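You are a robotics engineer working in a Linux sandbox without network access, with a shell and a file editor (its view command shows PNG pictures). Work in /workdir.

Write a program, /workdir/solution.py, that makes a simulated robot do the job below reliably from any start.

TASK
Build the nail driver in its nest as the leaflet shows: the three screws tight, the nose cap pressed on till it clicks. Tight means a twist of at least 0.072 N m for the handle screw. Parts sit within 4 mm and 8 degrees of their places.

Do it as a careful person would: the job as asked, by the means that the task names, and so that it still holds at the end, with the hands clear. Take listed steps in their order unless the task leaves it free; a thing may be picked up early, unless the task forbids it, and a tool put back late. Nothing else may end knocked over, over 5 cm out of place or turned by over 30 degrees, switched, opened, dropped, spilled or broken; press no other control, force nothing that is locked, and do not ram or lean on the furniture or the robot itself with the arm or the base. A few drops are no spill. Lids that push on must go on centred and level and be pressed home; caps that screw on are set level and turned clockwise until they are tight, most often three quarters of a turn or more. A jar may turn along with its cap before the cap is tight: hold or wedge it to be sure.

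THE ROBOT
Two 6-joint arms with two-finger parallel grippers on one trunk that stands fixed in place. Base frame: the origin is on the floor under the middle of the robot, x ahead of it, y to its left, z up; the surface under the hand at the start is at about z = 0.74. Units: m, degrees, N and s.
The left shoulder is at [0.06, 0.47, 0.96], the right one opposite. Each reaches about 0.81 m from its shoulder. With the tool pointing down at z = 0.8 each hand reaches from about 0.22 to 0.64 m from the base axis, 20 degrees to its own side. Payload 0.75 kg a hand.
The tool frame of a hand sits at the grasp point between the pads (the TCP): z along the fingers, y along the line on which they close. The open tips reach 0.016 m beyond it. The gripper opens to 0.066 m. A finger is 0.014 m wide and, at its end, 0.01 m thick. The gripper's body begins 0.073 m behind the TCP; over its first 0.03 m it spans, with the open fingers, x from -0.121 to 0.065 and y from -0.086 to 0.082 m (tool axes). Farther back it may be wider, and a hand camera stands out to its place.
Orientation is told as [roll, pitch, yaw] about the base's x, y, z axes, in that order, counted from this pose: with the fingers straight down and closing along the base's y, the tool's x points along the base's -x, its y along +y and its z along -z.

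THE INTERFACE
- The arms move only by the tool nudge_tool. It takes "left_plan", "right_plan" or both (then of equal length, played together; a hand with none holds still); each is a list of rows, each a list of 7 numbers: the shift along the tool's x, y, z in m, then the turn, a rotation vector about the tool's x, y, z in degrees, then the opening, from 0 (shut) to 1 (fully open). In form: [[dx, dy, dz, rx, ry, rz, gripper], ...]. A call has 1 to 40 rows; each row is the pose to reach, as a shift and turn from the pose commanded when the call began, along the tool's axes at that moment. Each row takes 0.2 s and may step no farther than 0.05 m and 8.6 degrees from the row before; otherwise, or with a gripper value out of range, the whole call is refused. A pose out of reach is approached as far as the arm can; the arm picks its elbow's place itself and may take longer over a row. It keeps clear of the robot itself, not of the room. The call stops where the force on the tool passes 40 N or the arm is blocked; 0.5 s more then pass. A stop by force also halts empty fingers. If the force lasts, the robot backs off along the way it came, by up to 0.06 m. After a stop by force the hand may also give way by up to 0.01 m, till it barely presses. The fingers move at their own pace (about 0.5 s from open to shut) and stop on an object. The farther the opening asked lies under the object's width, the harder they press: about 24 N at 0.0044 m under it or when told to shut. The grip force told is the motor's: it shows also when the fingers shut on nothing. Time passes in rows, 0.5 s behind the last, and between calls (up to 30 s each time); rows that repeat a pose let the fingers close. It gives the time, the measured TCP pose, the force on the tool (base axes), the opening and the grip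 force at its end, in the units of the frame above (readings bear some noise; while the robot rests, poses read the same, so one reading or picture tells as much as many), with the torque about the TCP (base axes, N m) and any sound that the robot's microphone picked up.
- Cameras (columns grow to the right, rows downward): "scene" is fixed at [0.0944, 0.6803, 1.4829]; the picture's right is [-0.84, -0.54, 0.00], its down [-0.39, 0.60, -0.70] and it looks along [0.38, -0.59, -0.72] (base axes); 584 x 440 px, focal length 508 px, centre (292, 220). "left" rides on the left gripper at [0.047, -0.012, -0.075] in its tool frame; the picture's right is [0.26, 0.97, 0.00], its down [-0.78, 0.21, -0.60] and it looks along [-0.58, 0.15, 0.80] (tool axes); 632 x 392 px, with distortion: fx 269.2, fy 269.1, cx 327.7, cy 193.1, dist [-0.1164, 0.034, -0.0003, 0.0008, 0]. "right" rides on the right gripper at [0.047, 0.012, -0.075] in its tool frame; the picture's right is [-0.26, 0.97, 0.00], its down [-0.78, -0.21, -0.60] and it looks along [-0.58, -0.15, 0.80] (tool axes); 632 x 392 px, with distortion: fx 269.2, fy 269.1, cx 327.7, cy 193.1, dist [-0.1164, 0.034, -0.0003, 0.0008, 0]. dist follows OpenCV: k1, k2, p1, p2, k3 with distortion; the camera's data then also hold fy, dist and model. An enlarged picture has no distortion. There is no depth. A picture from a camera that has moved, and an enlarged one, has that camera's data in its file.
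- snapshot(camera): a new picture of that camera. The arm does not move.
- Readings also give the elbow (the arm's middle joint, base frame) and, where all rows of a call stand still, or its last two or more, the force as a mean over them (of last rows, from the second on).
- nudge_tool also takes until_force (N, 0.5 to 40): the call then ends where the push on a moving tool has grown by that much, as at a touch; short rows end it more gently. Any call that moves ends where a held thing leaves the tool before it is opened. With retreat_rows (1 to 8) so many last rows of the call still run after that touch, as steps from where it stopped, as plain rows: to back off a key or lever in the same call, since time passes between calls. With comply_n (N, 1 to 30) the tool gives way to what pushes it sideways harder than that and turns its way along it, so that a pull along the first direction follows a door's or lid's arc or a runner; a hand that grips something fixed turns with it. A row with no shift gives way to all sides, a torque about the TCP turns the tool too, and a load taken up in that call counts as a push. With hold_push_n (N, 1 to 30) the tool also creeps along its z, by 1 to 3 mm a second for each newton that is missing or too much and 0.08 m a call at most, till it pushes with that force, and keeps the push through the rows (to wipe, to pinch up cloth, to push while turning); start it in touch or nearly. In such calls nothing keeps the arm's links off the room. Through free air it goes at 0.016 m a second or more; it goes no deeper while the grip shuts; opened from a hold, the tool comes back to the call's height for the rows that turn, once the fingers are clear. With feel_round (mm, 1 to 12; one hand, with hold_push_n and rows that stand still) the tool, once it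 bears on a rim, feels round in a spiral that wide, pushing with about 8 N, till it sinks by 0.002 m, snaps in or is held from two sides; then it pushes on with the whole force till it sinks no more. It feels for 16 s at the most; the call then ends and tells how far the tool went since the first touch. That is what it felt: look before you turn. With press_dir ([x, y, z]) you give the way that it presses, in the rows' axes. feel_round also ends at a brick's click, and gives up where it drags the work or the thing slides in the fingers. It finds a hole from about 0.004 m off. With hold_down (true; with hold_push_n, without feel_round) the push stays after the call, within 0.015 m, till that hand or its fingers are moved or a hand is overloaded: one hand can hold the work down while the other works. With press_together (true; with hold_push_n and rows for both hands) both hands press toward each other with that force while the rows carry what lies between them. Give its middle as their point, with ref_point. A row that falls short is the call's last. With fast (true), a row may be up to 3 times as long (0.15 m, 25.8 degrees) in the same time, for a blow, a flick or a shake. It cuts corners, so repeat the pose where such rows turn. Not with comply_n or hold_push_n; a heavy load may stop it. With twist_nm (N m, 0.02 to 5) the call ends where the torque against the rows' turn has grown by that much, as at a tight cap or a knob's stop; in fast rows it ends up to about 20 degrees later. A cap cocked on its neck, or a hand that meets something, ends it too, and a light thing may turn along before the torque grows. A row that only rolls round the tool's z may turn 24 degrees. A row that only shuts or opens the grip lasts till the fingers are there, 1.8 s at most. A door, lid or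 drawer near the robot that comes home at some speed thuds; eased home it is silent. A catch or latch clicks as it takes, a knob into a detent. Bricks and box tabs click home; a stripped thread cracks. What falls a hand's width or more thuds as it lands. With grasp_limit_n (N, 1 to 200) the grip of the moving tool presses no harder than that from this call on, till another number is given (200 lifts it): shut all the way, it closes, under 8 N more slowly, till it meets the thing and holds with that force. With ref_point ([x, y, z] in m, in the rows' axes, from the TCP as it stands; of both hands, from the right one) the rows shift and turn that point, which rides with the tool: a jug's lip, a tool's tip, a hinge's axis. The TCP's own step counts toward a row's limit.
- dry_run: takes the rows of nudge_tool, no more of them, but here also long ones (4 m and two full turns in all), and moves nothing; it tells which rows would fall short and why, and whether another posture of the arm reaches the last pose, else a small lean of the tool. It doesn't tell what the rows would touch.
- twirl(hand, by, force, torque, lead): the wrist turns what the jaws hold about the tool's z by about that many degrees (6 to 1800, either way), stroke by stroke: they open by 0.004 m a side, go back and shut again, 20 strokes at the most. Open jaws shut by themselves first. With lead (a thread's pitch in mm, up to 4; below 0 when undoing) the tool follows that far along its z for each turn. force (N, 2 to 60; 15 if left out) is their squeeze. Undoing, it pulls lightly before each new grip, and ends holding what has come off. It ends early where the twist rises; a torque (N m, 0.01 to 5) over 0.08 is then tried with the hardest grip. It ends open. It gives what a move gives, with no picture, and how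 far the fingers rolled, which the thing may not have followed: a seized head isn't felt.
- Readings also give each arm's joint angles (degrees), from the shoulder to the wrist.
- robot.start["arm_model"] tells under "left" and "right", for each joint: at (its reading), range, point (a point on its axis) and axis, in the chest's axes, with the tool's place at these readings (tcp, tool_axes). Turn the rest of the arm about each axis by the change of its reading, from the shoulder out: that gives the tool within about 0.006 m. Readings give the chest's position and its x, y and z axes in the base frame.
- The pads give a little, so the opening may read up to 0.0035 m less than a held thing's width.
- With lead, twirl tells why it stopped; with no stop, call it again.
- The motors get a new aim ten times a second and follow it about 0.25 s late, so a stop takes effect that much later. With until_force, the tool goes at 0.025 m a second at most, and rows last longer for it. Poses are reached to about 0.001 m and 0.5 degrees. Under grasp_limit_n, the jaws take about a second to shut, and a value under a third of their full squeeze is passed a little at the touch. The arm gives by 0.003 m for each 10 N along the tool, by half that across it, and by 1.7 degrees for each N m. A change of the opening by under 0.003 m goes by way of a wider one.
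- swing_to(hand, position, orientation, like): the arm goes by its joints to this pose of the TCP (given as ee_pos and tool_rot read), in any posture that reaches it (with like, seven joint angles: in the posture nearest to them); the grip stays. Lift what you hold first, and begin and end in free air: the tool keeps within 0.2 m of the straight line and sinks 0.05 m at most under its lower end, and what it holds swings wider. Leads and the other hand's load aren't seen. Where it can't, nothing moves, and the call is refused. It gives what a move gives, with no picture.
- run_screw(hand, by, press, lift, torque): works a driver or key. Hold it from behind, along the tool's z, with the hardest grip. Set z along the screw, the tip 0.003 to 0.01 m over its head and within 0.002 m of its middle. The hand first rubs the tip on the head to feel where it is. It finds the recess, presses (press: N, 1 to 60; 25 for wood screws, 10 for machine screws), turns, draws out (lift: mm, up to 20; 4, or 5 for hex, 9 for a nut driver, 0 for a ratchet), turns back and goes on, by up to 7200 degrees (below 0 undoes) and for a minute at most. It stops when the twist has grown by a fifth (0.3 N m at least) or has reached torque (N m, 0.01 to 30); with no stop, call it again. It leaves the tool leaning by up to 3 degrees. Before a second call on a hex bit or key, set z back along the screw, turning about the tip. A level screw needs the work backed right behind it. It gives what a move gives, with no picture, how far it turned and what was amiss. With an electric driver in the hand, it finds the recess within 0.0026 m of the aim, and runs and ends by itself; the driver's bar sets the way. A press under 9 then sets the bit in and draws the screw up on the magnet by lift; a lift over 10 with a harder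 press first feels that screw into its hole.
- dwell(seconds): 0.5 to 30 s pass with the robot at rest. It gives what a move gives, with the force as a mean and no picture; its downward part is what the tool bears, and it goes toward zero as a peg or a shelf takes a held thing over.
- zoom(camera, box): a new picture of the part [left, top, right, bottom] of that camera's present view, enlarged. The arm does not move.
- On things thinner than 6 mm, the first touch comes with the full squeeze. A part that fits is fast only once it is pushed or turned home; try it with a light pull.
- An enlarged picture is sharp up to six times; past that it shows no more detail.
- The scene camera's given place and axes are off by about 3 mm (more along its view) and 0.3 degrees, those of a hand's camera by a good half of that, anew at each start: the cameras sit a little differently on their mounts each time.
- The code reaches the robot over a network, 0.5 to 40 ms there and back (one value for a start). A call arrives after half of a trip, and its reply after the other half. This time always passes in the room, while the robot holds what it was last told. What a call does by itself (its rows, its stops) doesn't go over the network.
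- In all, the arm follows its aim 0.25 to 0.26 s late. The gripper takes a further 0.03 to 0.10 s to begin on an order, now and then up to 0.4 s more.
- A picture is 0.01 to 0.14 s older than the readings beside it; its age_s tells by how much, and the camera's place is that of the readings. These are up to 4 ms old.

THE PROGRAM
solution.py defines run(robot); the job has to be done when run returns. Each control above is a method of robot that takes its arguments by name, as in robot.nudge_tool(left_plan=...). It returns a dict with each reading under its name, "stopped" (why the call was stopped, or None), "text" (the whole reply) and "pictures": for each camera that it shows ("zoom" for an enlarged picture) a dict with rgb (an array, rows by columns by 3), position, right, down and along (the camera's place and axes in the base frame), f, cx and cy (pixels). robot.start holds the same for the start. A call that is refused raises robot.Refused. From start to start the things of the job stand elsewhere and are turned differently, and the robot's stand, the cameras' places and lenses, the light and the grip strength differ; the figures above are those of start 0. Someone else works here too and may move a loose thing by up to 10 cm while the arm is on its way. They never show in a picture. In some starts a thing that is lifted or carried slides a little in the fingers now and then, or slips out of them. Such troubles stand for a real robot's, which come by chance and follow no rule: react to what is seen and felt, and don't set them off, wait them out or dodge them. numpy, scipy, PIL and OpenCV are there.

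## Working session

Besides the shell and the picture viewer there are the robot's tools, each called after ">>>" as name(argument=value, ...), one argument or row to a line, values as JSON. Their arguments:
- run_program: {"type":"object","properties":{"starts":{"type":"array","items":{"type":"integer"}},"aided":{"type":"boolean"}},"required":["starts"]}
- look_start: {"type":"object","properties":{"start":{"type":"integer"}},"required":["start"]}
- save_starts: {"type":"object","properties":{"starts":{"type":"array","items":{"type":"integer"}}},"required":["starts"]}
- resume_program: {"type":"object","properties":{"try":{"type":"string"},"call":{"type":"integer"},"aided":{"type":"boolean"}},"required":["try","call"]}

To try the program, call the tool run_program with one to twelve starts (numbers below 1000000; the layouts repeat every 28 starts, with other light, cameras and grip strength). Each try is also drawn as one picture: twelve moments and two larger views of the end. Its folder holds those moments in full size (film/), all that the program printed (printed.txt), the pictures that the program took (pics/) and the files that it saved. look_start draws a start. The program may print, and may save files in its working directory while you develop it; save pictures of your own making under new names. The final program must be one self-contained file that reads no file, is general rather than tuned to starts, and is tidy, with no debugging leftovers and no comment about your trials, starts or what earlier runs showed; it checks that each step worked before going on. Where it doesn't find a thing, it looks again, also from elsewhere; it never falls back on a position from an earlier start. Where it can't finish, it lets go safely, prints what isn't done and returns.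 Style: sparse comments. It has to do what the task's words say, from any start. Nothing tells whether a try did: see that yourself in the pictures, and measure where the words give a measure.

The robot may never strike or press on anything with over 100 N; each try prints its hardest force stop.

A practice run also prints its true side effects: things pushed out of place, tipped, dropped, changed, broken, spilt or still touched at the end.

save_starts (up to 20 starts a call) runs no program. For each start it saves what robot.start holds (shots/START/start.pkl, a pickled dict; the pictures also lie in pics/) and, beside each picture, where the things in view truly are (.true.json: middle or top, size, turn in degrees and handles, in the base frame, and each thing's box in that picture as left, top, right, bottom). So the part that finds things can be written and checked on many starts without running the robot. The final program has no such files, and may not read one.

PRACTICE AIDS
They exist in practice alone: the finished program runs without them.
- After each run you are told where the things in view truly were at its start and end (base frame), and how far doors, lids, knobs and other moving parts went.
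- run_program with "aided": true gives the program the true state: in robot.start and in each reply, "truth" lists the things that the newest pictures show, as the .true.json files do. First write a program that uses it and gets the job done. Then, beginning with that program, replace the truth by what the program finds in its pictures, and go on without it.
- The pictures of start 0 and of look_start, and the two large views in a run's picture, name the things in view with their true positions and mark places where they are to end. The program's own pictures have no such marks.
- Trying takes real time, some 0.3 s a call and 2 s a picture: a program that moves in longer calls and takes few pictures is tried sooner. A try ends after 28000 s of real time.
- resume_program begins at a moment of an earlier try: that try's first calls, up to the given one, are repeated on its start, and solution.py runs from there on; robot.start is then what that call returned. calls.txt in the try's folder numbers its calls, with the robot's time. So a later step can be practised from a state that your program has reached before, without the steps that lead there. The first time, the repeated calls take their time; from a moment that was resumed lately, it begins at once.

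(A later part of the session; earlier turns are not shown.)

```bash
cd /workdir; cat src/j_hands.py src/k_driver.py
```

```text
# ---------------------------------------------------------------- moving parts

TIPS = frame(p=TIP * MM)


class Handler(Searcher):
    """Picks parts up and sets them in place, by sight."""

    def drift(self, view, anchors):
        """The correction of the hand's pose that the things in view ask for, and the camera's covariance after it."""
        camera, cov = view.pose, spread(2.5, 0.6)
        for things, reach in ((anchors, 9), (anchors[1:], 1))[:len(anchors)]:
            first = things[0]
            group, T = Group([(t.shape, inv(first.pose) @ t.pose) for t in things]), inv(camera) @ first.pose
            prior = carried(T, cov) + loose(group, first.pose, 0.3, 0.15)
            seen, seen_cov, share = view.track(group, [view.pose @ T], prior, reach)
            show(view, Thing(first.name, group), seen, share)
            if share > 0.45:
                T = inv(view.pose) @ seen
                camera, cov = first.pose @ inv(T), carried(inv(T), seen_cov)
        return camera @ inv(view.pose), cov

    def watch(self, arm, part, pose, anchors, margin):
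        """A view of a part, with the drift of that camera's hand and its covariance."""
        points, lead = apply(pose, part.shape.corners), apply(pose, part.lead)
        if part is self.driver:
            drift = self.drift(self.view(arm, lead[None], 45), anchors) if anchors else (np.eye(4), spread(2.5, 0.6))
            return self.view(arm, points[points[:, 2] > lead[2] + 0.08], 15), *drift
        view = self.view(arm, points[norm(points - lead, axis=1) < 0.1] if arm is self.watcher else points, margin)
        return view, *self.drift(view, anchors)

    def locate(self, arm, anchors=(), doubt=1.0):
        """Updates how the part lies in the fingers; gives the correction of the hand's pose."""
        part, hand = arm.held, arm.pose
        own, drift, own_cov = self.watch(arm, part, hand @ arm.hold, anchors, 30)
        if self.watcher:
            side, side_drift, side_cov = self.watch(self.watcher, part, hand @ arm.hold, anchors, 35)
            there = inv(side_drift) @ drift
        fits = []
        for pivot, doubt, cost in ((0, doubt, 0), (0, 2, 0.07), *[(a, 1, 0.12) for a in (-12, 12, -24, 24)]):
            pose, *poses = [hand @ TIPS @ turn(Y, pivot + a * doubt) @ inv(TIPS) @ arm.hold for a in (0, -4, 4, -8, 8)]
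            cov = carried(inv(TIPS) @ arm.hold, spread(np.array([2, 0.5, 2]) * doubt, np.array([1.5, 4, 1.5]) * doubt))
            seen, seen_cov, share = own.track(part.shape, [pose, *poses], cov, 3 * doubt)
            shares = [share]
            if share > 0.45:
                pose, cov = seen, 2 * seen_cov
            true = drift @ pose
            if self.watcher:
                both = cov + carried(inv(own.pose) @ pose, own_cov)
                total = both + carried(inv(side.pose) @ there @ pose, side_cov)
                seen, _, share = side.track(part.shape, [there @ pose], total, 1 + 3 * doubt)
                shares.append(share)
                if share > 0.45:
                    pull = np.linalg.solve(total, untwist(inv(there @ pose) @ seen))
                    pose, true = pose @ twist(cov @ pull), true @ twist(both @ pull)
            fits.append((np.mean(shares) - cost, pose, true, shares))
            if min(shares) - cost > 0.58:
                break
        _, pose, true, shares = max(fits, key=lambda fit: fit[0])
        show(own, part, pose, shares[0])
        if self.watcher: show(side, part, inv(side_drift) @ true, shares[1])
        DEV['held'] = np.array(shares), untwist(inv(hand @ TIPS) @ pose @ inv(arm.hold) @ TIPS) / U6
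        arm.hold = inv(hand) @ pose
        return true @ inv(pose)

    def sight(self, arm, part):
        """Takes a close look at a part that is about to be picked; None if it is not there."""
        view = self.view(arm, apply(part.pose, part.shape.corners), 45 if part.cradled else 25)
        if part.cradled:
            drift = self.drift(view, [self.board])[0]
            poses, reach = [inv(drift) @ part.pose], 3
            cov = spread([1, 0.7, 0.5], [0.1, 0.5, 0.7])
        else:
            poses, reach = turned(part.shape, part.pose, (0, -5, 5)), 8
            cov = loose(part.shape, part.pose, 4, 4) + unsure(view, part.pose, 0.7, 0.2)
        seen, _, share = view.track(part.shape, poses, cov, reach)
        show(view, part, seen, share)
        log('sight', part.name, '%.2f' % share, untwist(inv(part.pose) @ seen) / U6)
        return seen if share > 0.4 else None

    def pick(self, part, move, lift=25):
        """Takes a part up; gives the pose in which it lay."""
        arm, grasp, stance = move.arm, move.grasp, move.pick
        arm.opening = grasp.width + 2 * stance.gap
        terrain, way = self.terrain(), way_out(stance.tool)
        height = next((h for h in range(35, 200, 5) if terrain.flight_lift(arm, raised(stance.tool, h, way)) < 0), 200)
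        self.travel(arm, raised(stance.tool, height, way))
        seen = self.sight(arm, part)
        if seen is None:
            raise Lost(part)
        pose = rested(part.shape, part.pose, seen)
        tool = pose @ stance.spin @ grasp.pose
        arm.go(raised(tool, 16, way), 1.2)
        if part.name == 'button spring':
            arm.go(raised(tool, 6, way), 0.8)
            arm.grip(13)
            arm.go(raised(tool, -4.5), step=0.003, free=False)
        else:
            arm.go(tool, 1.2, 0.005)
        miss = arm.miss(tool)
        arm.grip(0)
        log('pick miss', miss, 'width %.1f' % arm.width)
        if not grasp.width - 5 < arm.width < grasp.width + 2:
            arm.grip(grasp.width + 2 * stance.gap)
            arm.go(raised(tool, height, way))
            raise Lost(part)
        hold = inv(arm.pose) @ pose @ stance.spin
        hold = shift(y=-(hold @ grasp.pose)[1, 3] / MM) @ hold
        arm.take(part, hold)
        part.pose, part.cradled = None, False
        arm.go(raised(arm.pose, lift))
        if part.name != 'screw':
            self.locate(arm)
            log('lifted', *DEV['held'])
        return pose

    def align(self, arm, target, anchors, back, within=0.9):
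        """Brings the held part to a pose by sight; gives the way from true poses to the hand's own there."""
        for _ in range(5):
            arm.go(back @ target @ inv(arm.hold), within)
            back = inv(self.locate(arm, anchors, 0.5))
            miss = arm.miss(back @ target @ inv(arm.hold))
            log('align', miss @ self.nest.pose[:3, :3], *DEV['held'])
            if norm(miss * (1, 1, 0.4)) < within:
                break
        return back

    def release(self, arm, pose, gap=3):
        part, way = arm.held, way_out(arm.pose)
        arm.let_go(gap)
        part.pose = pose
        if self.watcher: show(self.view(self.watcher, apply(pose, part.shape.corners), 35), part, pose, arm.width)
        arm.go(raised(arm.pose, 35, way), step=0.007)

    def advance(self, arm, target, anchors, back, way):
        """Moves the held part on to a pose, and rubs it in if it catches; gives how many mm short it stays."""
        part = arm.held
        arm.go(back @ target @ inv(arm.hold), step=0.004, free=False)
        for rubs in range(1 if part.name == 'screw' else 3):
            if rubs:
                arm.rub(raised(back @ target, -3, way) @ inv(arm.hold), way)
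            back = inv(self.locate(arm, anchors, 1 if rubs else 0.5))
            short = (apply(arm.pose @ arm.hold, part.shape.corners) - apply(back @ target, part.shape.corners)) @ way / MM
            log('step', rubs, arm.miss(back @ target @ inv(arm.hold)) @ self.nest.pose[:3, :3], 'high %.1f %.1f' % (short.min(), short.max()), *DEV['held'], off(part))
            if short.max() < part.slack:
                break
        return short, back

    def insert(self, arm, route, anchors, way):
        """Takes the held part along a route, starting over where it stays caught; tells whether it got to the end."""
        back = inv(self.locate(arm, anchors))
        log('over', self.watcher and self.watcher.name, *DEV['held'])
        for _ in range(8):
            back = self.align(arm, route[0], anchors, back)
            for target in route[1:]:
                short, back = self.advance(arm, target, anchors, back, way)
                if short.max() > arm.held.slack:
                    arm.go(raised(arm.pose, (route[0] - target)[:3, 3] @ way / MM - short.min(), way))
                    break
            else:
                return True
        return False

    def set_down(self, part, move, pose):
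        """Stands the held part on a level place."""
        arm, pose = move.arm, pose @ move.places[0].spin
        tools = [raised(pose, h) @ inv(arm.hold) for h in (20, 0, 40)]
        self.travel(arm, tools[0])
        with self.watching(arm, apply(pose, part.lead) + np.outer((12, 25), Z * MM), tools):
            if self.watcher or part.name != 'screw':
                self.locate(arm)
                log('set down', *DEV['held'])
            arm.go(raised(pose, 5) @ inv(arm.hold), 1.0)
            arm.go(raised(pose, -1.5) @ inv(arm.hold), step=0.002, free=False)
            log('set down', arm.miss(pose @ inv(arm.hold)))
            self.release(arm, rested(part.shape, pose, arm.pose @ arm.hold))

    def check(self, views, part, anchors):
        """Where a part that was just let go lies, in its place or on top of it; None if it is not seen."""
        middle, drifts, fits = frame(p=part.shape.middle), [self.drift(view, anchors) for view in views], []
        known = self.nest.pose[:3, :3]
        for k, (up, tilt) in enumerate([(0, 0 * X), (8, 0 * X)] + [(6, a * s) for a in (known[:, 0], known[:, 1], Z) for s in (-14, 14)]):
            pose = raised(frame(p=part.middle) @ turn(tilt, 1) @ frame(p=-part.middle) @ part.pose, up)
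            cov, shares = carried(inv(middle), spread(2, 5 if k else 3)), []
            for view, (drift, camera_cov) in zip(views, drifts):
                prior = cov + carried(inv(view.pose) @ inv(drift) @ pose, camera_cov)
                seen, seen_cov, share = view.track(part.shape, [inv(drift) @ pose], prior, 5 if not any(s > 0.45 for s in shares) else 3)
                shares.append(share)
                if share > 0.45:
                    pose, cov = drift @ seen, 2 * seen_cov
            fits.append((np.mean(shares) - 0.1 * bool(k), pose, shares, k))
            if min(shares) > 0.65 and not k:
                break
        _, pose, shares, k = max(fits, key=lambda fit: fit[0])
        for v, d, s in zip(views, drifts, shares): show(v, part, inv(d[0]) @ pose, s)
        log('check', part.name, k, np.array(shares), np.array([f[0] for f in fits]), untwist(inv(part.pose @ middle) @ pose @ middle) / U6, off(part))
        return pose if max(shares) > 0.5 else None

    def astray(self, part, pose):
        """Whether a part that is seen at a pose is out of its place."""
        axes = np.eye(3) if part.axis is None else [part.axis]
        miss = (apply(pose, part.shape.middle) - part.middle) / MM
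        tilt = max(angle(pose[:3, :3] @ axis, part.pose[:3, :3] @ axis) for axis in axes)
        return norm(miss[:2]) > 4 or miss[2] > 1 + part.slack / 1.3 or tilt > (2 if part in self.halves else 9)

    def rise(self, arm, screw):
        """How many mm a screw's head stands over its seat; None if it is not seen over its hole."""
        half, fits = self.halves[0], []
        seat, known, screw.pose = half.pose @ screw.home, screw.pose, None
        view = self.view(arm, seat[None, :3, 3], 40)
        drift, camera_cov = self.drift(view, [self.nest, half])
        screw.pose = known
        for height in np.arange(0, 11, 2.5):
            pose = inv(drift) @ raised(seat, height)
            cov = spread([0.5, 0.5, 1.5], 1) + carried(inv(view.pose) @ pose, camera_cov)
            seen, _, share = view.track(HEAD, [pose], cov, 1.5)
            fits.append((share, (inv(seat) @ drift @ seen)[:3, 3] / MM, seen))
        share, place, seen = max(fits, key=lambda fit: fit[0])
        show(view, Thing('head', HEAD), seen, share)
        log('rise', arm.name, '%.2f' % share, place, off(screw))
        return place[2] if share > 0.5 and norm(place[:2]) < 2 else None

# ---------------------------------------------------------------- the screwdriver

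class Driving(Handler):
    """Works the electric screwdriver, which runs while its bit is pressed down."""

    def peck(self, arm, recess, slack):
        """Sets the bit down on a recess; tells whether it went in."""
        tool = recess @ inv(arm.hold)
        arm.go(raised(tool, -2.5), step=0.003, free=False)
        miss = arm.miss(tool)
        log('peck', miss, bit())
        return norm(miss[:2]) < 2 + slack and -1.4 - slack < miss[2] < 2.5 + slack

    def run_down(self, arm):
        """Runs the screw down and lets the bit ratchet on it; tells whether the bit stayed in the recess."""
        tool = arm.pose
        for force, seconds in ((6, 1.4), (7, 4.4), (10, 2)):
            reply = arm.push(-Z, force, seconds)
            miss = arm.miss(tool)
            log('press', force, miss, bit(), said(reply), reply[arm.name + '_moment'])
            if norm(miss[:2]) > 3.5:
                return False
        return True

    def tighten(self, arm, screw, spin):
        half = self.halves[0]
        seat, anchors = half.pose @ screw.home @ spin, [self.nest, half]
        tools = [raised(seat, h) @ inv(arm.hold) for h in (22, 2, 50)]
        self.travel(arm, tools[0])
        with self.watching(arm, seat[:3, 3] + np.outer((11, 20, 92, 122), Z * MM), tools):
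            height, driven = RESTING, False
            for attempt in range(14):
                seen = self.rise(self.watcher or arm, screw)
                height = seen if seen is not None else 0 if driven else height
                screw.pose = raised(half.pose @ screw.home, height)
                if driven and height < 1.5:
                    screw.tight = True
                    return
                slack = min(0.15 * attempt, 1)
                recess = frame(p=np.r_[self.random.normal(size=2) * slack * MM, 0]) @ raised(seat, height + RECESS)
                back = self.align(arm, raised(recess, 6.5), anchors, inv(self.locate(arm, anchors)), 1.1)
                log('aim', self.watcher and self.watcher.name, apply(inv(back) @ arm.pose @ arm.hold, np.zeros(3)) / MM - seat[:3, 3] / MM, bit())
                driven = self.peck(arm, back @ recess, slack) and self.run_down(arm)
                arm.go(raised(arm.pose, 9 + (height if driven else 0)))
        raise Failed('a screw would not tighten')

    def put_back(self, arm):
        """Feels for the hole in the block with the bit, and lowers the screwdriver into it."""
        home = self.rack.pose
        self.travel(arm, raised(home, 75) @ inv(arm.hold))
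        for attempt in range(30):
            if attempt % 8 == 0:
                self.locate(arm, doubt=0.5)
            aside = rot(Z * 2.4 * attempt) @ X * 1.3 * np.sqrt(attempt) * MM
            tool = frame(p=aside) @ home @ inv(arm.hold)
            arm.go(raised(tool, 67), 1.2)
            arm.go(raised(tool, 51), step=0.004, free=False)
            log('put back', arm.miss(raised(tool, 60)), *DEV['held'], bit())
            if arm.miss(raised(tool, 60))[2] > 5:
                arm.go(raised(arm.pose, (home[2, 3] - (arm.pose @ arm.hold)[2, 3]) / MM), step=0.006, free=False)
                log('put back', arm.miss(tool), bit())
                return self.release(arm, home, 9)
        raise Failed('the screwdriver would not go back into its block')

    def drive(self):
        driver, half = self.driver, self.halves[0]
        screws = [screw for screw in self.screws if not screw.tight]
        move = plan(self.arms, driver, driver.grasps, [raised(half.pose @ s.home, 9) for s in screws], self.terrain(driver))
        if move is None:
            raise Failed('the screwdriver is out of reach')
        self.rack.pose = self.pick(driver, move, 85)
        for screw, place in zip(screws, move.places):
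            self.tighten(move.arm, screw, place.spin)
        self.put_back(move.arm)
        return True
```

```bash
cd /workdir; cat src/m_job.py src/g_survey.py tools/harness.py tools/main_dev.py
```

```text
# ---------------------------------------------------------------- the job

class Builder(Driving):
    """Follows the leaflet."""

    def footprint(self):
        """Points on the table plan that the work will cover."""
        half, tube = self.parts[:2]
        points = [apply(half.home, half.points), apply(tube.home, tube.points), apply(shift(35) @ self.cap.home, self.cap.points)]
        return cKDTree(apply(self.nest.pose, np.vstack(points))[:, :2])

    def stopover(self, part, goal):
        """A free and level place for a part on its way to a goal, and the move that takes it there."""
        terrain, work, options = self.terrain(part), self.footprint(), []
        for _ in range(1500):
            xy = self.nest.middle[:2] + self.random.normal(size=2) * (0.11, 0.16)
            ground = terrain.at(terrain.exact, xy)
            if ground > TABLE + MM and part.name != 'screw':
                continue
            pose = placed(part.shape, xy, TABLE + PLATE * (ground > TABLE + MM), turn(Z, self.random.uniform(0, 360)))
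            points = apply(pose, part.points)
            room = (points[::4, None] + circle((0, 0, 0), 0.014, n=8)).reshape(-1, 3)
            if (np.ptp(terrain.at(terrain.exact, room)) < MM and terrain.at(terrain.wide, room).max() < TABLE + PLATE + MM
                    and self.on_table(room - 0.02 * X).all() and work.query(points[:, :2])[0].min() > 0.038):
                legs = (part.spares, part.pose, [pose]), (part.grasps, pose, [goal])
                far = 2 * norm(xy - part.middle[:2]) + 2 * norm(xy - goal[:2, 3])
                options.append((far + sum(ranked(self.arms, part, *leg)[0][0] for leg in legs), pose))
            if len(options) > 100:
                break
        for cost, pose in sorted(options, key=lambda o: o[0])[:12]:
            move = np.isfinite(cost) and plan(self.arms, part, part.spares, [pose], terrain)
            if move and move.places[0].lift == 0:
                return cost, pose, move
        return np.inf, None, None

    def put_aside(self, part, goal):
        cost, pose, move = self.stopover(part, goal)
        log('ASIDE', part.name, '%.1f' % cost, move and (move.arm.name, apply(inv(self.nest.pose) @ pose, part.shape.middle) / MM))
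        if move is None:
            raise Failed('the %s is out of reach' % part.name)
        self.pick(part, move)
        self.set_down(part, move, pose)
        log('TRUTH', tr(part))
        self.find(part, part.middle)

    def persist(self, part, step, tries=6):
        """Repeats a step with a part until it says that it has worked."""
        for _ in range(tries):
            try:
                if part.pose is None:
                    self.find(part, self.nest.middle)
                if step():
                    return
            except Lost:
                log('LOST', part.name, tr(part))
                self.find(part, self.active.pose[:3, 3] if part.pose is None else part.middle)
        raise Failed('the %s would not go into its place' % part.name)

    def clear_away(self, screw):
        if self.footprint().query(apply(screw.pose, screw.points)[:, :2])[0].min() > 0.024:
            return True
        self.put_aside(screw, self.nest.pose @ screw.home)
        return False

    def assign_holes(self):
        screws = [s for s in self.screws if not s.fitted]
        homes = min(itertools.permutations(s.home for s in screws), key=lambda homes: sum(
            min(ranked(self.arms, s, s.grasps, s.pose, [self.nest.pose @ home])[0][0], 10)
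            for s, home in zip(screws, homes) if s.pose is not None))
        for screw, home in zip(screws, homes):
            screw.home = home

    def snap(self, arm, route, anchors, way):
        """Slides the held cap over the tube's end and pushes harder and harder, until it clicks."""
        for _ in range(4):
            if self.insert(arm, route, anchors, way):
                for force in range(6, 34, 4):
                    reply = arm.push(unit(-force * way - 1.5 * Z), force, 0.6)
                    self.view(self.watcher or arm, arm.pose[None, :3, 3], 60)
                    log('snap', force, reply['stopped'], said(reply), off(arm.held), off(self.parts[0]), off(self.parts[1]), apply(inv(self.parts[0].pose), (arm.pose @ arm.hold)[:3, 3]) / MM)
                    if 'click' in reply['text']:
                        return
                    if reply['stopped']:
                        break
                arm.go(raised(arm.pose, 30, way))
        raise Failed('the cap would not click on')

    def verify(self, part, anchors, arms):
        """Looks at a part that was just let go; tells whether it is in its place, and notes where else it is."""
        if part.name == 'screw':
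            heights = [h for h in (self.rise(arm, part) for arm in arms) if h is not None]
            part.pose = raised(part.pose, np.mean(heights)) if heights else part.pose
            return bool(heights) or None
        seen = self.check([self.view(arm, apply(part.pose, part.shape.corners), 35) for arm in arms], part, anchors)
        if seen is None:
            return None
        if self.astray(part, seen):
            part.pose = seen
            return False
        if part is self.halves[0]:
            part.pose = rested(part.shape, part.pose, seen)
        return True

    def fit(self, part):
        """Takes a part to its place in the work; tells whether it is there."""
        half, tube = self.parts[:2]
        base = self.nest if part is half else half
        goal, way, anchors = base.pose @ part.home, Z, [self.nest] + [half] * (part is not half)
        if part is self.cap:
            way, anchors = half.pose[:3, 0], [half, tube]
        move = plan(self.arms, part, part.grasps, [goal], self.terrain(part))
        log('PLAN', part.name, move and (move.arm.name, round(float(move.cost), 2), move.pick.gap, round(float(move.places[0].lift), 1), move.pick.tool[2, :3], move.places[0].tool[2, :3]))
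        if move is None:
            self.put_aside(part, goal)
            return False
        arm, place = move.arm, move.places[0]
        self.pick(part, move)
        route = [raised(raised(goal @ place.spin, x, base.pose[:3, 0]), max(z, place.lift)) for x, z in part.route]
        tools = [T @ inv(arm.hold) for T in (raised(route[0], 8 if way is Z else 25), route[-1], raised(route[0], 35))]
        self.travel(arm, tools[0])
        with self.watching(arm, apply(route[0], part.lead) + np.outer((2, 8), Z * MM), tools):
            arrived = (self.snap if part is self.cap else self.insert)(arm, route, anchors, way)
            self.release(arm, goal)
            there = self.verify(part, anchors, [a for a in (self.watcher, arm) if a])
        for choice in (100, 6, 6):
            if there is None and self.shoot(arm, part.middle, 0.2, choice):
                there = self.verify(part, anchors, [arm])
        log('TRUTH', part.name, arrived, there, off(part))
        part.fitted = bool(there) or part is self.cap
        if there is None and not part.fitted:
            raise Lost(part)
        return part.fitted

    def build(self):
        self.first_look()
        log('FOUND', [t.name for t in self.things if t.pose is None])
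        checkpoint(self, 'looked')
        self.assign_holes()
        for screw in self.screws:
            self.persist(screw, lambda: self.clear_away(screw))
        for part in self.parts[:8]:
            checkpoint(self, part.name.replace(' ', '_'))
            self.persist(part, lambda: self.fit(part))
        self.close_up()
        for k, screw in enumerate(self.screws):
            checkpoint(self, 'screw%d' % k)
            self.assign_holes()
            self.persist(screw, lambda: self.fit(screw))
        checkpoint(self, 'driver')
        self.persist(self.driver, self.drive)
        checkpoint(self, 'cap')
        self.persist(self.cap, lambda: self.fit(self.cap))

    def close_up(self):
        """From here on the two halves are one thing, and hide what is inside."""
        half = self.halves[0]
        half.shape, half.relief = CLOSED, (None, [])
        for part in self.parts[2:6] + self.halves[1:]:
            part.pose = None

    def leave(self):
        """Puts down what is still held, and takes the hands away."""
        for arm in self.arms:
            part = arm.held
            if part is self.driver:
                self.put_back(arm)
            elif part:
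                self.lay_down(arm)
        if self.active:
            self.park(self.active)

    def lay_down(self, arm):
        """Lowers the held part, as it is, onto the nearest free place."""
        part, terrain, pose = arm.held, self.terrain(), arm.pose @ arm.hold
        for step in sorted(self.random.normal(size=(600, 2)) * 0.12, key=norm):
            spot = placed(part.shape, pose[:2, 3] + step, TABLE, frame(pose[:3, :3]))
            points, tool = apply(spot, part.points), spot @ inv(arm.hold)
            if (terrain.at(terrain.wide, points).max() < TABLE + MM and self.on_table(points - 0.02 * X).all()
                    and arm.reaches(tool, 3) and terrain.body_lift(arm, tool) < 0):
                self.travel(arm, raised(tool, 20))
                arm.go(tool, step=0.004, free=False)
                return self.release(arm, spot)

    def undone(self):
        steps = ['the %s is not in its place' % p.name for p in self.parts[:-1] if not p.fitted]
        steps += ['a screw is not tight' for screw in self.screws if not screw.tight]
        return steps + ['the screwdriver is not in its block'] * (self.driver.pose is None)

# ---------------------------------------------------------------- finding things

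CELL = 0.002
GRID = np.moveaxis(np.mgrid[0.16:0.86:CELL, -0.58:0.52:CELL], 0, -1)
ROUND = range(0, 360, 12)


def placed(shape, xy, z, attitude=np.eye(4)):
    """The pose that stands a shape, in this attitude, on level z with its middle over xy."""
    low = apply(attitude, shape.corners)[:, 2].min()
    return frame(p=np.r_[xy - apply(attitude, shape.middle)[:2], z - low]) @ attitude


def joined(*members):
    """One shape from (shape, pose) pairs."""
    return Shape([Solid(apply(T, s.corners) / MM, s.look)
                  for shape, T in members for s in shape.solids])


class Survey:
    """Pictures taken from high up, laid over one another."""

    def __init__(self, bench, shots):
        self.bench = bench
        self.views = [bench.recall(shot) for shot in shots]
        self.masks = [view.clear() for view in self.views]

    def mosaic(self, z, images):
        """The mean of one image for each view, as they lie on the level z."""
        total, count = 0, 0.5
        for view, mask, image in zip(self.views, self.masks, images):
            back = inv(view.pose)
            plane = np.c_[back[:3, 1] * CELL, back[:3, 0] * CELL, apply(back, [*GRID[0, 0], z])]
            H = np.vstack([view.f * plane[:2] + np.outer(view.centre, plane[2]), plane[2]])
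            laid = cv2.warpPerspective(cv2.blur(np.dstack([image * mask, mask]), (2, 2)), H, GRID.shape[1::-1],
                                       flags=cv2.WARP_INVERSE_MAP + cv2.INTER_LINEAR)
            laid *= (GRID @ back[2, :2] + back[2, 2] * z + back[2, 3] > 0)[..., None]
            total, count = total + laid[..., 0], count + laid[..., 1]
        return total / count

    def tinted(self, look, enough):
        """For each view, how much more than the table it shows a colour."""
        images = []
        for view, mask in zip(self.views, self.masks):
            tint = np.log(view.soft) @ np.float32(look[:3])
            uv = np.int32(view.project(level(GRID[60:-70:4, ::4].reshape(-1, 2), TABLE)))
            u, v = uv[((uv >= 0) & (uv < view.size)).all(axis=1)].T
            table = (mask * (1 - self.plate(view)))[v, u] > 0
            tint -= np.median(tint[v, u][table]) if table.sum() > 10 else np.inf
            images.append(np.float32(np.clip(tint / enough, -0.3, 1)))
        return images

    def plate(self, view):
        nest = self.bench.nest.pose
        return view.covered([] if nest is None else [(NEST.solids[0], inv(view.pose) @ nest)])

    def specks(self):
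        """For each view, where something small is greyer than the wood round it, or unlike the nest's plate."""
        images, band = [], np.ones((11, 11))
        for view, grey in zip(self.views, self.tinted(GREY, 0.35)):
            wide = 2 * int(0.011 * view.f / (view.pose[2, 3] - TABLE)) + 1
            odd = np.log(view.soft / (cv2.medianBlur(view.rgb, wide) + np.float32(10)))
            on_wood = np.minimum(odd @ np.float32(GREY[:3]) / 0.35, grey) * (1 - cv2.dilate(self.plate(view), band))
            images.append(np.clip(on_wood + 2 * norm(odd, axis=2) * cv2.erode(self.plate(view), band) - 0.15, 0, 1))
        return images

    def spots(self, images, heights, size, count):
        """The places where a patch about `size` mm wide, at these heights over the table, stands out most."""
        mosaic, sigma = np.mean([self.mosaic(TABLE + h * MM, images) for h in heights], axis=0), size * MM / CELL / 3
        n = 2 * int(size) + 9
        mosaic -= np.maximum(*[cv2.morphologyEx(mosaic, cv2.MORPH_OPEN, np.ones(line)) for line in ((1, n), (n, 1))])
        merit = cv2.GaussianBlur(mosaic, (0, 0), sigma) - 0.9 * cv2.GaussianBlur(mosaic, (0, 0), 2.5 * sigma)
        peaks = (merit > 0.01) & (merit == cv2.dilate(merit, np.ones((2 * int(sigma) + 5,) * 2))) & self.bench.on_table(GRID)
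        order = np.argsort(-merit[peaks])[:count]
        self.merits = merit[peaks][order]
        return GRID[peaks][order]

    def best_views(self, shape, pose, count):
        """The views that show most of the shape, the nearer ones first."""
        seen = np.array([v.sees(shape, pose) for v in self.views])
        far = np.array([norm(v.pose[:3, 3] - apply(pose, shape.middle)) for v in self.views])
        return [k for k in np.argsort(far - seen)[:count] if seen[k] > 0.3]

    def examine(self, shape, poses, reach, doubt=(1, 0.2)):
        """Tries the poses in the views that show them best; gives how well the shape shows, and where."""
        views, best = [self.views[k] for k in self.best_views(shape, poses[0], 4)], (0, None)
        for lead in views[:2]:
            pixels = reach * MM * lead.f / norm(lead.pose[:3, 3] - apply(poses[0], shape.middle))
            pose, start = lead.search(shape, poses, pixels)
            seen = lead.fit(shape, pose, loose(shape, pose, reach, 8), max(5, pixels / 8), start)[0]
            pose, shares, places = rested(shape, pose, seen), [], []
            for view in views:
                cov = loose(shape, pose, 2, 2) + unsure(view, pose, *doubt)
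                seen, _, share = view.track(shape, [pose], cov, 4 * doubt[0])
                shares.append(share * min(1, 2 * view.sees(shape, pose)))
                places.append(untwist(inv(pose) @ seen))
            score = sum(sorted(shares)[-3:]) / max(2.5, len(shares[:3]))
            if score > best[0]:
                best = score, rested(shape, pose, pose @ twist(np.average(places, 0, np.array(shares) ** 4 + 1e-9)))
            if score > 0.8:
                break
        return best

    def best(self, shape, groups, reach, enough=0.6, **options):
        """The pose at which the shape shows best among these groups of poses; None if it shows at none."""
        found = 0, None
        for poses in groups:
            found = max(found, self.examine(shape, poses, reach, **options), key=lambda f: f[0])
            if found[0] > 0.8:
                break
        self.score, self.debug = found[0], found
        return found[1] if found[0] > enough else None

    def scan(self, part, point, reach, count=4):
        """The poses within `reach` mm of a point in which a part's outline shows best in all views together."""
        terrain, found = self.bench.terrain(part), []
        steps = np.arange(-reach, reach + 1, 1.25) * MM
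        shifts = np.dstack([*np.meshgrid(steps, steps), np.zeros((len(steps),) * 2)])
        floors = terrain.at(terrain.exact, point + shifts)
        levels, counts = np.unique(floors.round(4), return_counts=True)
        slopes = []
        for view, mask in zip(self.views, self.masks):
            blur = 0.45 * MM * view.f / norm(view.pose[:3, 3] - point)
            smooth = cv2.GaussianBlur(np.log(view.soft), (0, 0), blur)
            slopes.append([cv2.Sobel(smooth, -1, *d, ksize=1, scale=-blur) * mask[..., None] for d in ((1, 0), (0, 1))])
        for ground, (attitude, angles) in itertools.product(levels[counts > 0.12 * floors.size], part.rests):
            for pose in turned(part.shape, placed(part.shape, point[:2], ground, attitude), angles):
                score, points = 0, 30
                for view, slope in zip(self.views, slopes):
                    P, _, normals, looks = view.edges(part.shape, inv(view.pose) @ pose, 9)
                    if len(P):
                        uv = np.float32(view.project(apply(pose, P)[:, None] + shifts.reshape(-1, 3)))
                        fall = sum(cv2.remap(s, uv, None, cv2.INTER_LINEAR) * n[:, None, None] for s, n in zip(slope, normals.T))
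                        fall = np.moveaxis(fall.reshape(-1, *shifts.shape), -1, 1)
                        score, points = score + cv2.dilate(agreement(fall, looks).sum(axis=0), np.ones((2, 2))), points + len(P)
                score = score / points * (abs(cv2.erode(floors, np.ones((5, 5))) - ground) < MM)
                found.append((score.max(), frame(p=shifts.reshape(-1, 3)[score.argmax()]) @ pose))
        found.sort(key=lambda f: -f[0])
        self.merits = [f[0] for f in found[:count]]
        return [pose for _, pose in found[:count]]

    def table_edge(self):
        floor = np.median(self.mosaic(TABLE, self.tinted(GREY, 0.4)), axis=1) > 0.4
        return GRID[np.argmin(floor), 0, 0]

    def find_nest(self):
        spots = self.spots(self.tinted(GREY, 0.5), [6], 170, 5)
        poses = (placed(NEST, xy, TABLE + 0.005, turn(Z, -90)) for xy in spots)
        pose = self.best(NEST, (turned(NEST, T, range(-12, 13, 6)) for T in poses), 80, 0.7, doubt=(10, 3))
        return None if pose is None else flat(*pose[:2, 3], TABLE + PLATE, heading(pose))

    def find_leaflet(self):
        white = (self.mosaic(TABLE, self.tinted(GREY, 0.5)) > 0.5) & (GRID[..., 0] > self.bench.nest.middle[0] + 0.1)
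        _, labels, stats, _ = cv2.connectedComponentsWithStats(cv2.morphologyEx(np.uint8(white), cv2.MORPH_OPEN, np.ones((3, 3))))
        groups = []
        for label in 1 + np.argsort(-stats[1:, cv2.CC_STAT_AREA])[:2]:
            points = GRID[labels == label]
            y = np.mean(np.percentile(points[:, 1], (3, 97)))
            x = points[abs(points[:, 1] - y) < 0.03, 0].min(initial=1)
            groups.append([flat(x, y, TABLE, a * DEG) for a in range(-24, 25, 3)])
        return self.best(LEAFLET, groups, 90, 0.5)

    def find_driver(self):
        """The electric screwdriver, as it stands in its block."""
        shape = joined((self.bench.driver.shape, np.eye(4)), (RACK, np.eye(4)))
        spots = self.spots(self.tinted(GREEN, 0.6), [130, 170, 210], 42, 3)
        return self.best(shape, ([flat(*xy, TABLE + 0.006, a * DEG) for a in range(0, 360, 8)] for xy in spots), 25, 0.5)

    def find_board(self):
        """The board, by the parts that still lie in their cradles."""
        parts = [p for p in self.bench.parts if p.cradle is not None and p.cradled]
        shape = joined((Shape(BOARD.solids[:1]), np.eye(4)), *[(p.shape, p.cradle) for p in parts])
        anchor = max(parts, key=lambda p: p.name == 'ram')
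        spots = self.spots(self.tinted(anchor.look, 0.6), [17], 20, 8)
        back = frame(p=-anchor.cradle[:3, 3] * (1, 1, 0))
        return self.best(shape, ([flat(*xy, TABLE, a * DEG) @ back for a in range(0, 360, 8)] for xy in spots), 20, 0.45)

    def find_stand(self):
        spots = self.spots(self.tinted(WOOD, 0.4), [21], 60, 6)
        return self.best(STAND, (turned(STAND, placed(STAND, xy, TABLE), range(0, 360, 8)) for xy in spots), 60, 0.6)

    def candidates(self, part, count):
        """Where a loose part may be, in any way that it can rest: groups of poses, the likeliest first."""
        terrain, groups = self.bench.terrain(part), []
        images = self.specks() if part.look is METAL else self.tinted(part.look, 0.6)
        for attitude, angles in part.rests:
            *sides, height = np.ptp(apply(attitude, part.shape.corners), axis=0) / MM
            heights = [0.45 * height, 0.7 * height, height] if height > 25 else [0.7 * height]
            for xy, merit in zip(self.spots(images, heights, 0.8 * np.sqrt(np.prod(sides)), count), self.merits):
                ground = terrain.at(terrain.exact, xy)
                ground = ground if ground < TABLE + 0.009 else TABLE
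                groups.append((merit, turned(part.shape, placed(part.shape, xy, ground, attitude), angles)))
        groups.sort(key=lambda g: -g[0])
        self.merits = [g[0] for g in groups]
        return [poses for _, poses in groups]

    def find_part(self, part):
        return self.best(part.shape, self.candidates(part, 5), 8 + 0.25 * np.ptp(part.shape.corners) / MM, 0.6)

# ---- development harness
import pickle, os, time, traceback
np.set_printoptions(precision=2,suppress=True,linewidth=200)
U6=np.r_[[MM]*3,[DEG]*3]
class Counted:
    def __init__(s,r): s.r,s.n,s.start,s.truth,s.t=r,0,r.start,[],0;s.Refused=r.Refused;s.start={**pickle.load(open('/workdir/shots/0/start.pkl','rb')),**r.start}
    def __getattr__(s,name):
        f=getattr(s.r,name)
        def g(**k):
            out=f(**k);s.n+=1;s.t=out.get('time',s.t);s.last=out
            if out.get('truth') and out.get('pictures'): s.truth=out['truth']
            return out
        return g
DEV=dict(robot=None,view=None,im=None,k=0,t0=time.time(),out=None)
def log(*a):
    if DEV['out'] is None: DEV['out']=open('log.txt','w')
    print('%d %.0fs'%(DEV['robot'].n if DEV['robot'] else 0,time.time()-DEV['t0']),*a,file=DEV['out'],flush=True)
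def show(view,thing,pose,share):
    if not hasattr(view,'dev'):
        view.dev=D={};D['k']=0;DEV['i']=DEV.get('i',0)+1;D['name']='v%04d_%03d'%(DEV['robot'].n,DEV['i'])
        D['im']=np.clip(view.rgb*float(min(2.2,110/np.median(view.rgb[...,0]))),0,255).astype(np.uint8)
        D['rec']=dict(rgb=cv2.imencode('.png',view.rgb)[1],f=view.f,centre=view.centre,pose=view.pose,fits=[],
            blockers=[(next((t.name for t in DEV['B'].things if t.shape is s),99. if s is PALM else float(abs(s.solids[0].corners[:,1]).min()*2000-.2)),view.pose@inv(b)) for s,b,_,_ in view.blockers])
    D=view.dev;im=D['im'];col=[(0,255,0),(0,255,255),(255,255,0),(255,0,255)][D['k']%4];D['k']+=1
    for p in view.edges(thing.shape,inv(view.pose)@pose,4)[1]: im[int(round(p[1])),int(round(p[0]))]=col
    cv2.putText(im,'%s %.2f'%(thing.name,share),(3,14+14*D['k']),0,.45,col,1)
    cv2.imwrite(D['name']+'.png',im[...,::-1]);D['rec']['fits'].append((thing.name,pose,share));pickle.dump(D['rec'],open(D['name']+'.pkl','wb'))
def checkpoint(B,name):
    st=dict(things=[{k:v for k,v in t.__dict__.items() if k in('pose','fitted','cradled','state','home','tight')} for t in B.things],
      arms=[{k:(B.things.index(v) if k=='held' and v else v) for k,v in a.__dict__.items() if k!='robot'} for a in B.arms],
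      B={k:v for k,v in B.__dict__.items() if k in('floor','edge','random','memo')},active=B.active and B.active.name,n=B.robot.n)
    pickle.dump(st,open('state_%s.pkl'%name,'wb'));log('CHECKPOINT',name)
def restore(B,f):
    st=pickle.load(open(f,'rb'))
    for t,d in zip(B.things,st['things']): t.__dict__.update(d)
    for a,d in zip(B.arms,st['arms']):
        a.__dict__.update(d)
        if d['held'] is not None: a.held=B.things[d['held']]
    B.__dict__.update(st['B']);B.active=st['active'] and getattr(B,st['active']);B.robot.n=st['n']
    if B.parts[7].fitted: B.close_up()
def begin(robot,cls):
    DEV['robot']=robot=Counted(robot);DEV['t0']=time.time();DEV['B']=B=cls(robot);return B
def tr(part):
    name={'pegged half':'pegged','drilled half':'drilled','ram':'brass','button':'release','screw':'handle screw','driver':'electric','tube':'nail tube'}.get(part.name,part.name)
    return [(t['centre'],t.get('tilt'),t.get('yaw')) for t in DEV['robot'].truth if name in t['name'] and 'centre' in t]
TN={'pegged half':'pegged','drilled half':'drilled','ram':'brass','button':'release','screw':'handle screw','driver':'electric','tube':'nail tube'}
def halfframe():
    B=DEV['B']
    for t in DEV['robot'].truth:
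        if 'pegged' in t['name'] and B.parts[0].fitted: DEV['H']=flat(*t['centre'],t['yaw']*DEG)@shift(-74.85,42.4,-11)
    return DEV.get('H',B.nest.pose)
def off(part):
    H=halfframe();L=[t for t in DEV['robot'].truth if TN.get(part.name,part.name) in t['name'] and 'tilt' in t]
    if not L: return 'T-'
    want=apply(part.home,part.shape.middle if part.name!='pegged half' else np.array([74.85,-42.4,11])*MM)
    t=min(L,key=lambda t:norm(apply(inv(H),t['centre'])-want))
    return 'T%s t%s y%s'%(((apply(inv(H),t['centre'])-want)/MM).round(0).astype(int).tolist(),t['tilt'],t['yaw'])
def bit():
    B=DEV['B']
    if not B.robot.start.get('truth') and not DEV['robot'].truth: return ''
    DEV['robot'].zoom(camera='right',box=[0,0,632,392]);T=DEV['robot'].truth
    sh=[t for t in T if 'shaft' in t['name']];S=[t for t in T if t['name']=='handle screw']
    if not sh: return 'B-'
    sh=sh[0];p=np.array(sh['pivot'])
    if not S: return 'B%s'%(p/MM)
    s=min(S,key=lambda t:norm(t['centre']-p))
    return 'B%s z%.0f sz%.0f ax%s turn %.0f yaw %.0f'%(((p-s['centre'])[:2]/MM).round(0),p[2]/MM-780,s['centre'][2]/MM-769.5,sh['axis'][:2],sh['now'],s['yaw'])
def said(r): return [l for l in r['text'].split('\n') if not l.startswith(('left','right','chest','time'))],r['right_ft_force']
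def final():
    B=DEV['B']
    for p in B.parts[:12]:
        log('FINAL',p.name,off(p))
def run(robot):
    B=begin(robot,Builder)
    try: B.build()
    except Exception: log(traceback.format_exc())
    try: B.leave()
    except Exception: log(traceback.format_exc())
    log('UNDONE',B.undone());print('UNDONE',B.undone()[:2])
    try: final()
    except Exception: log(traceback.format_exc())
```

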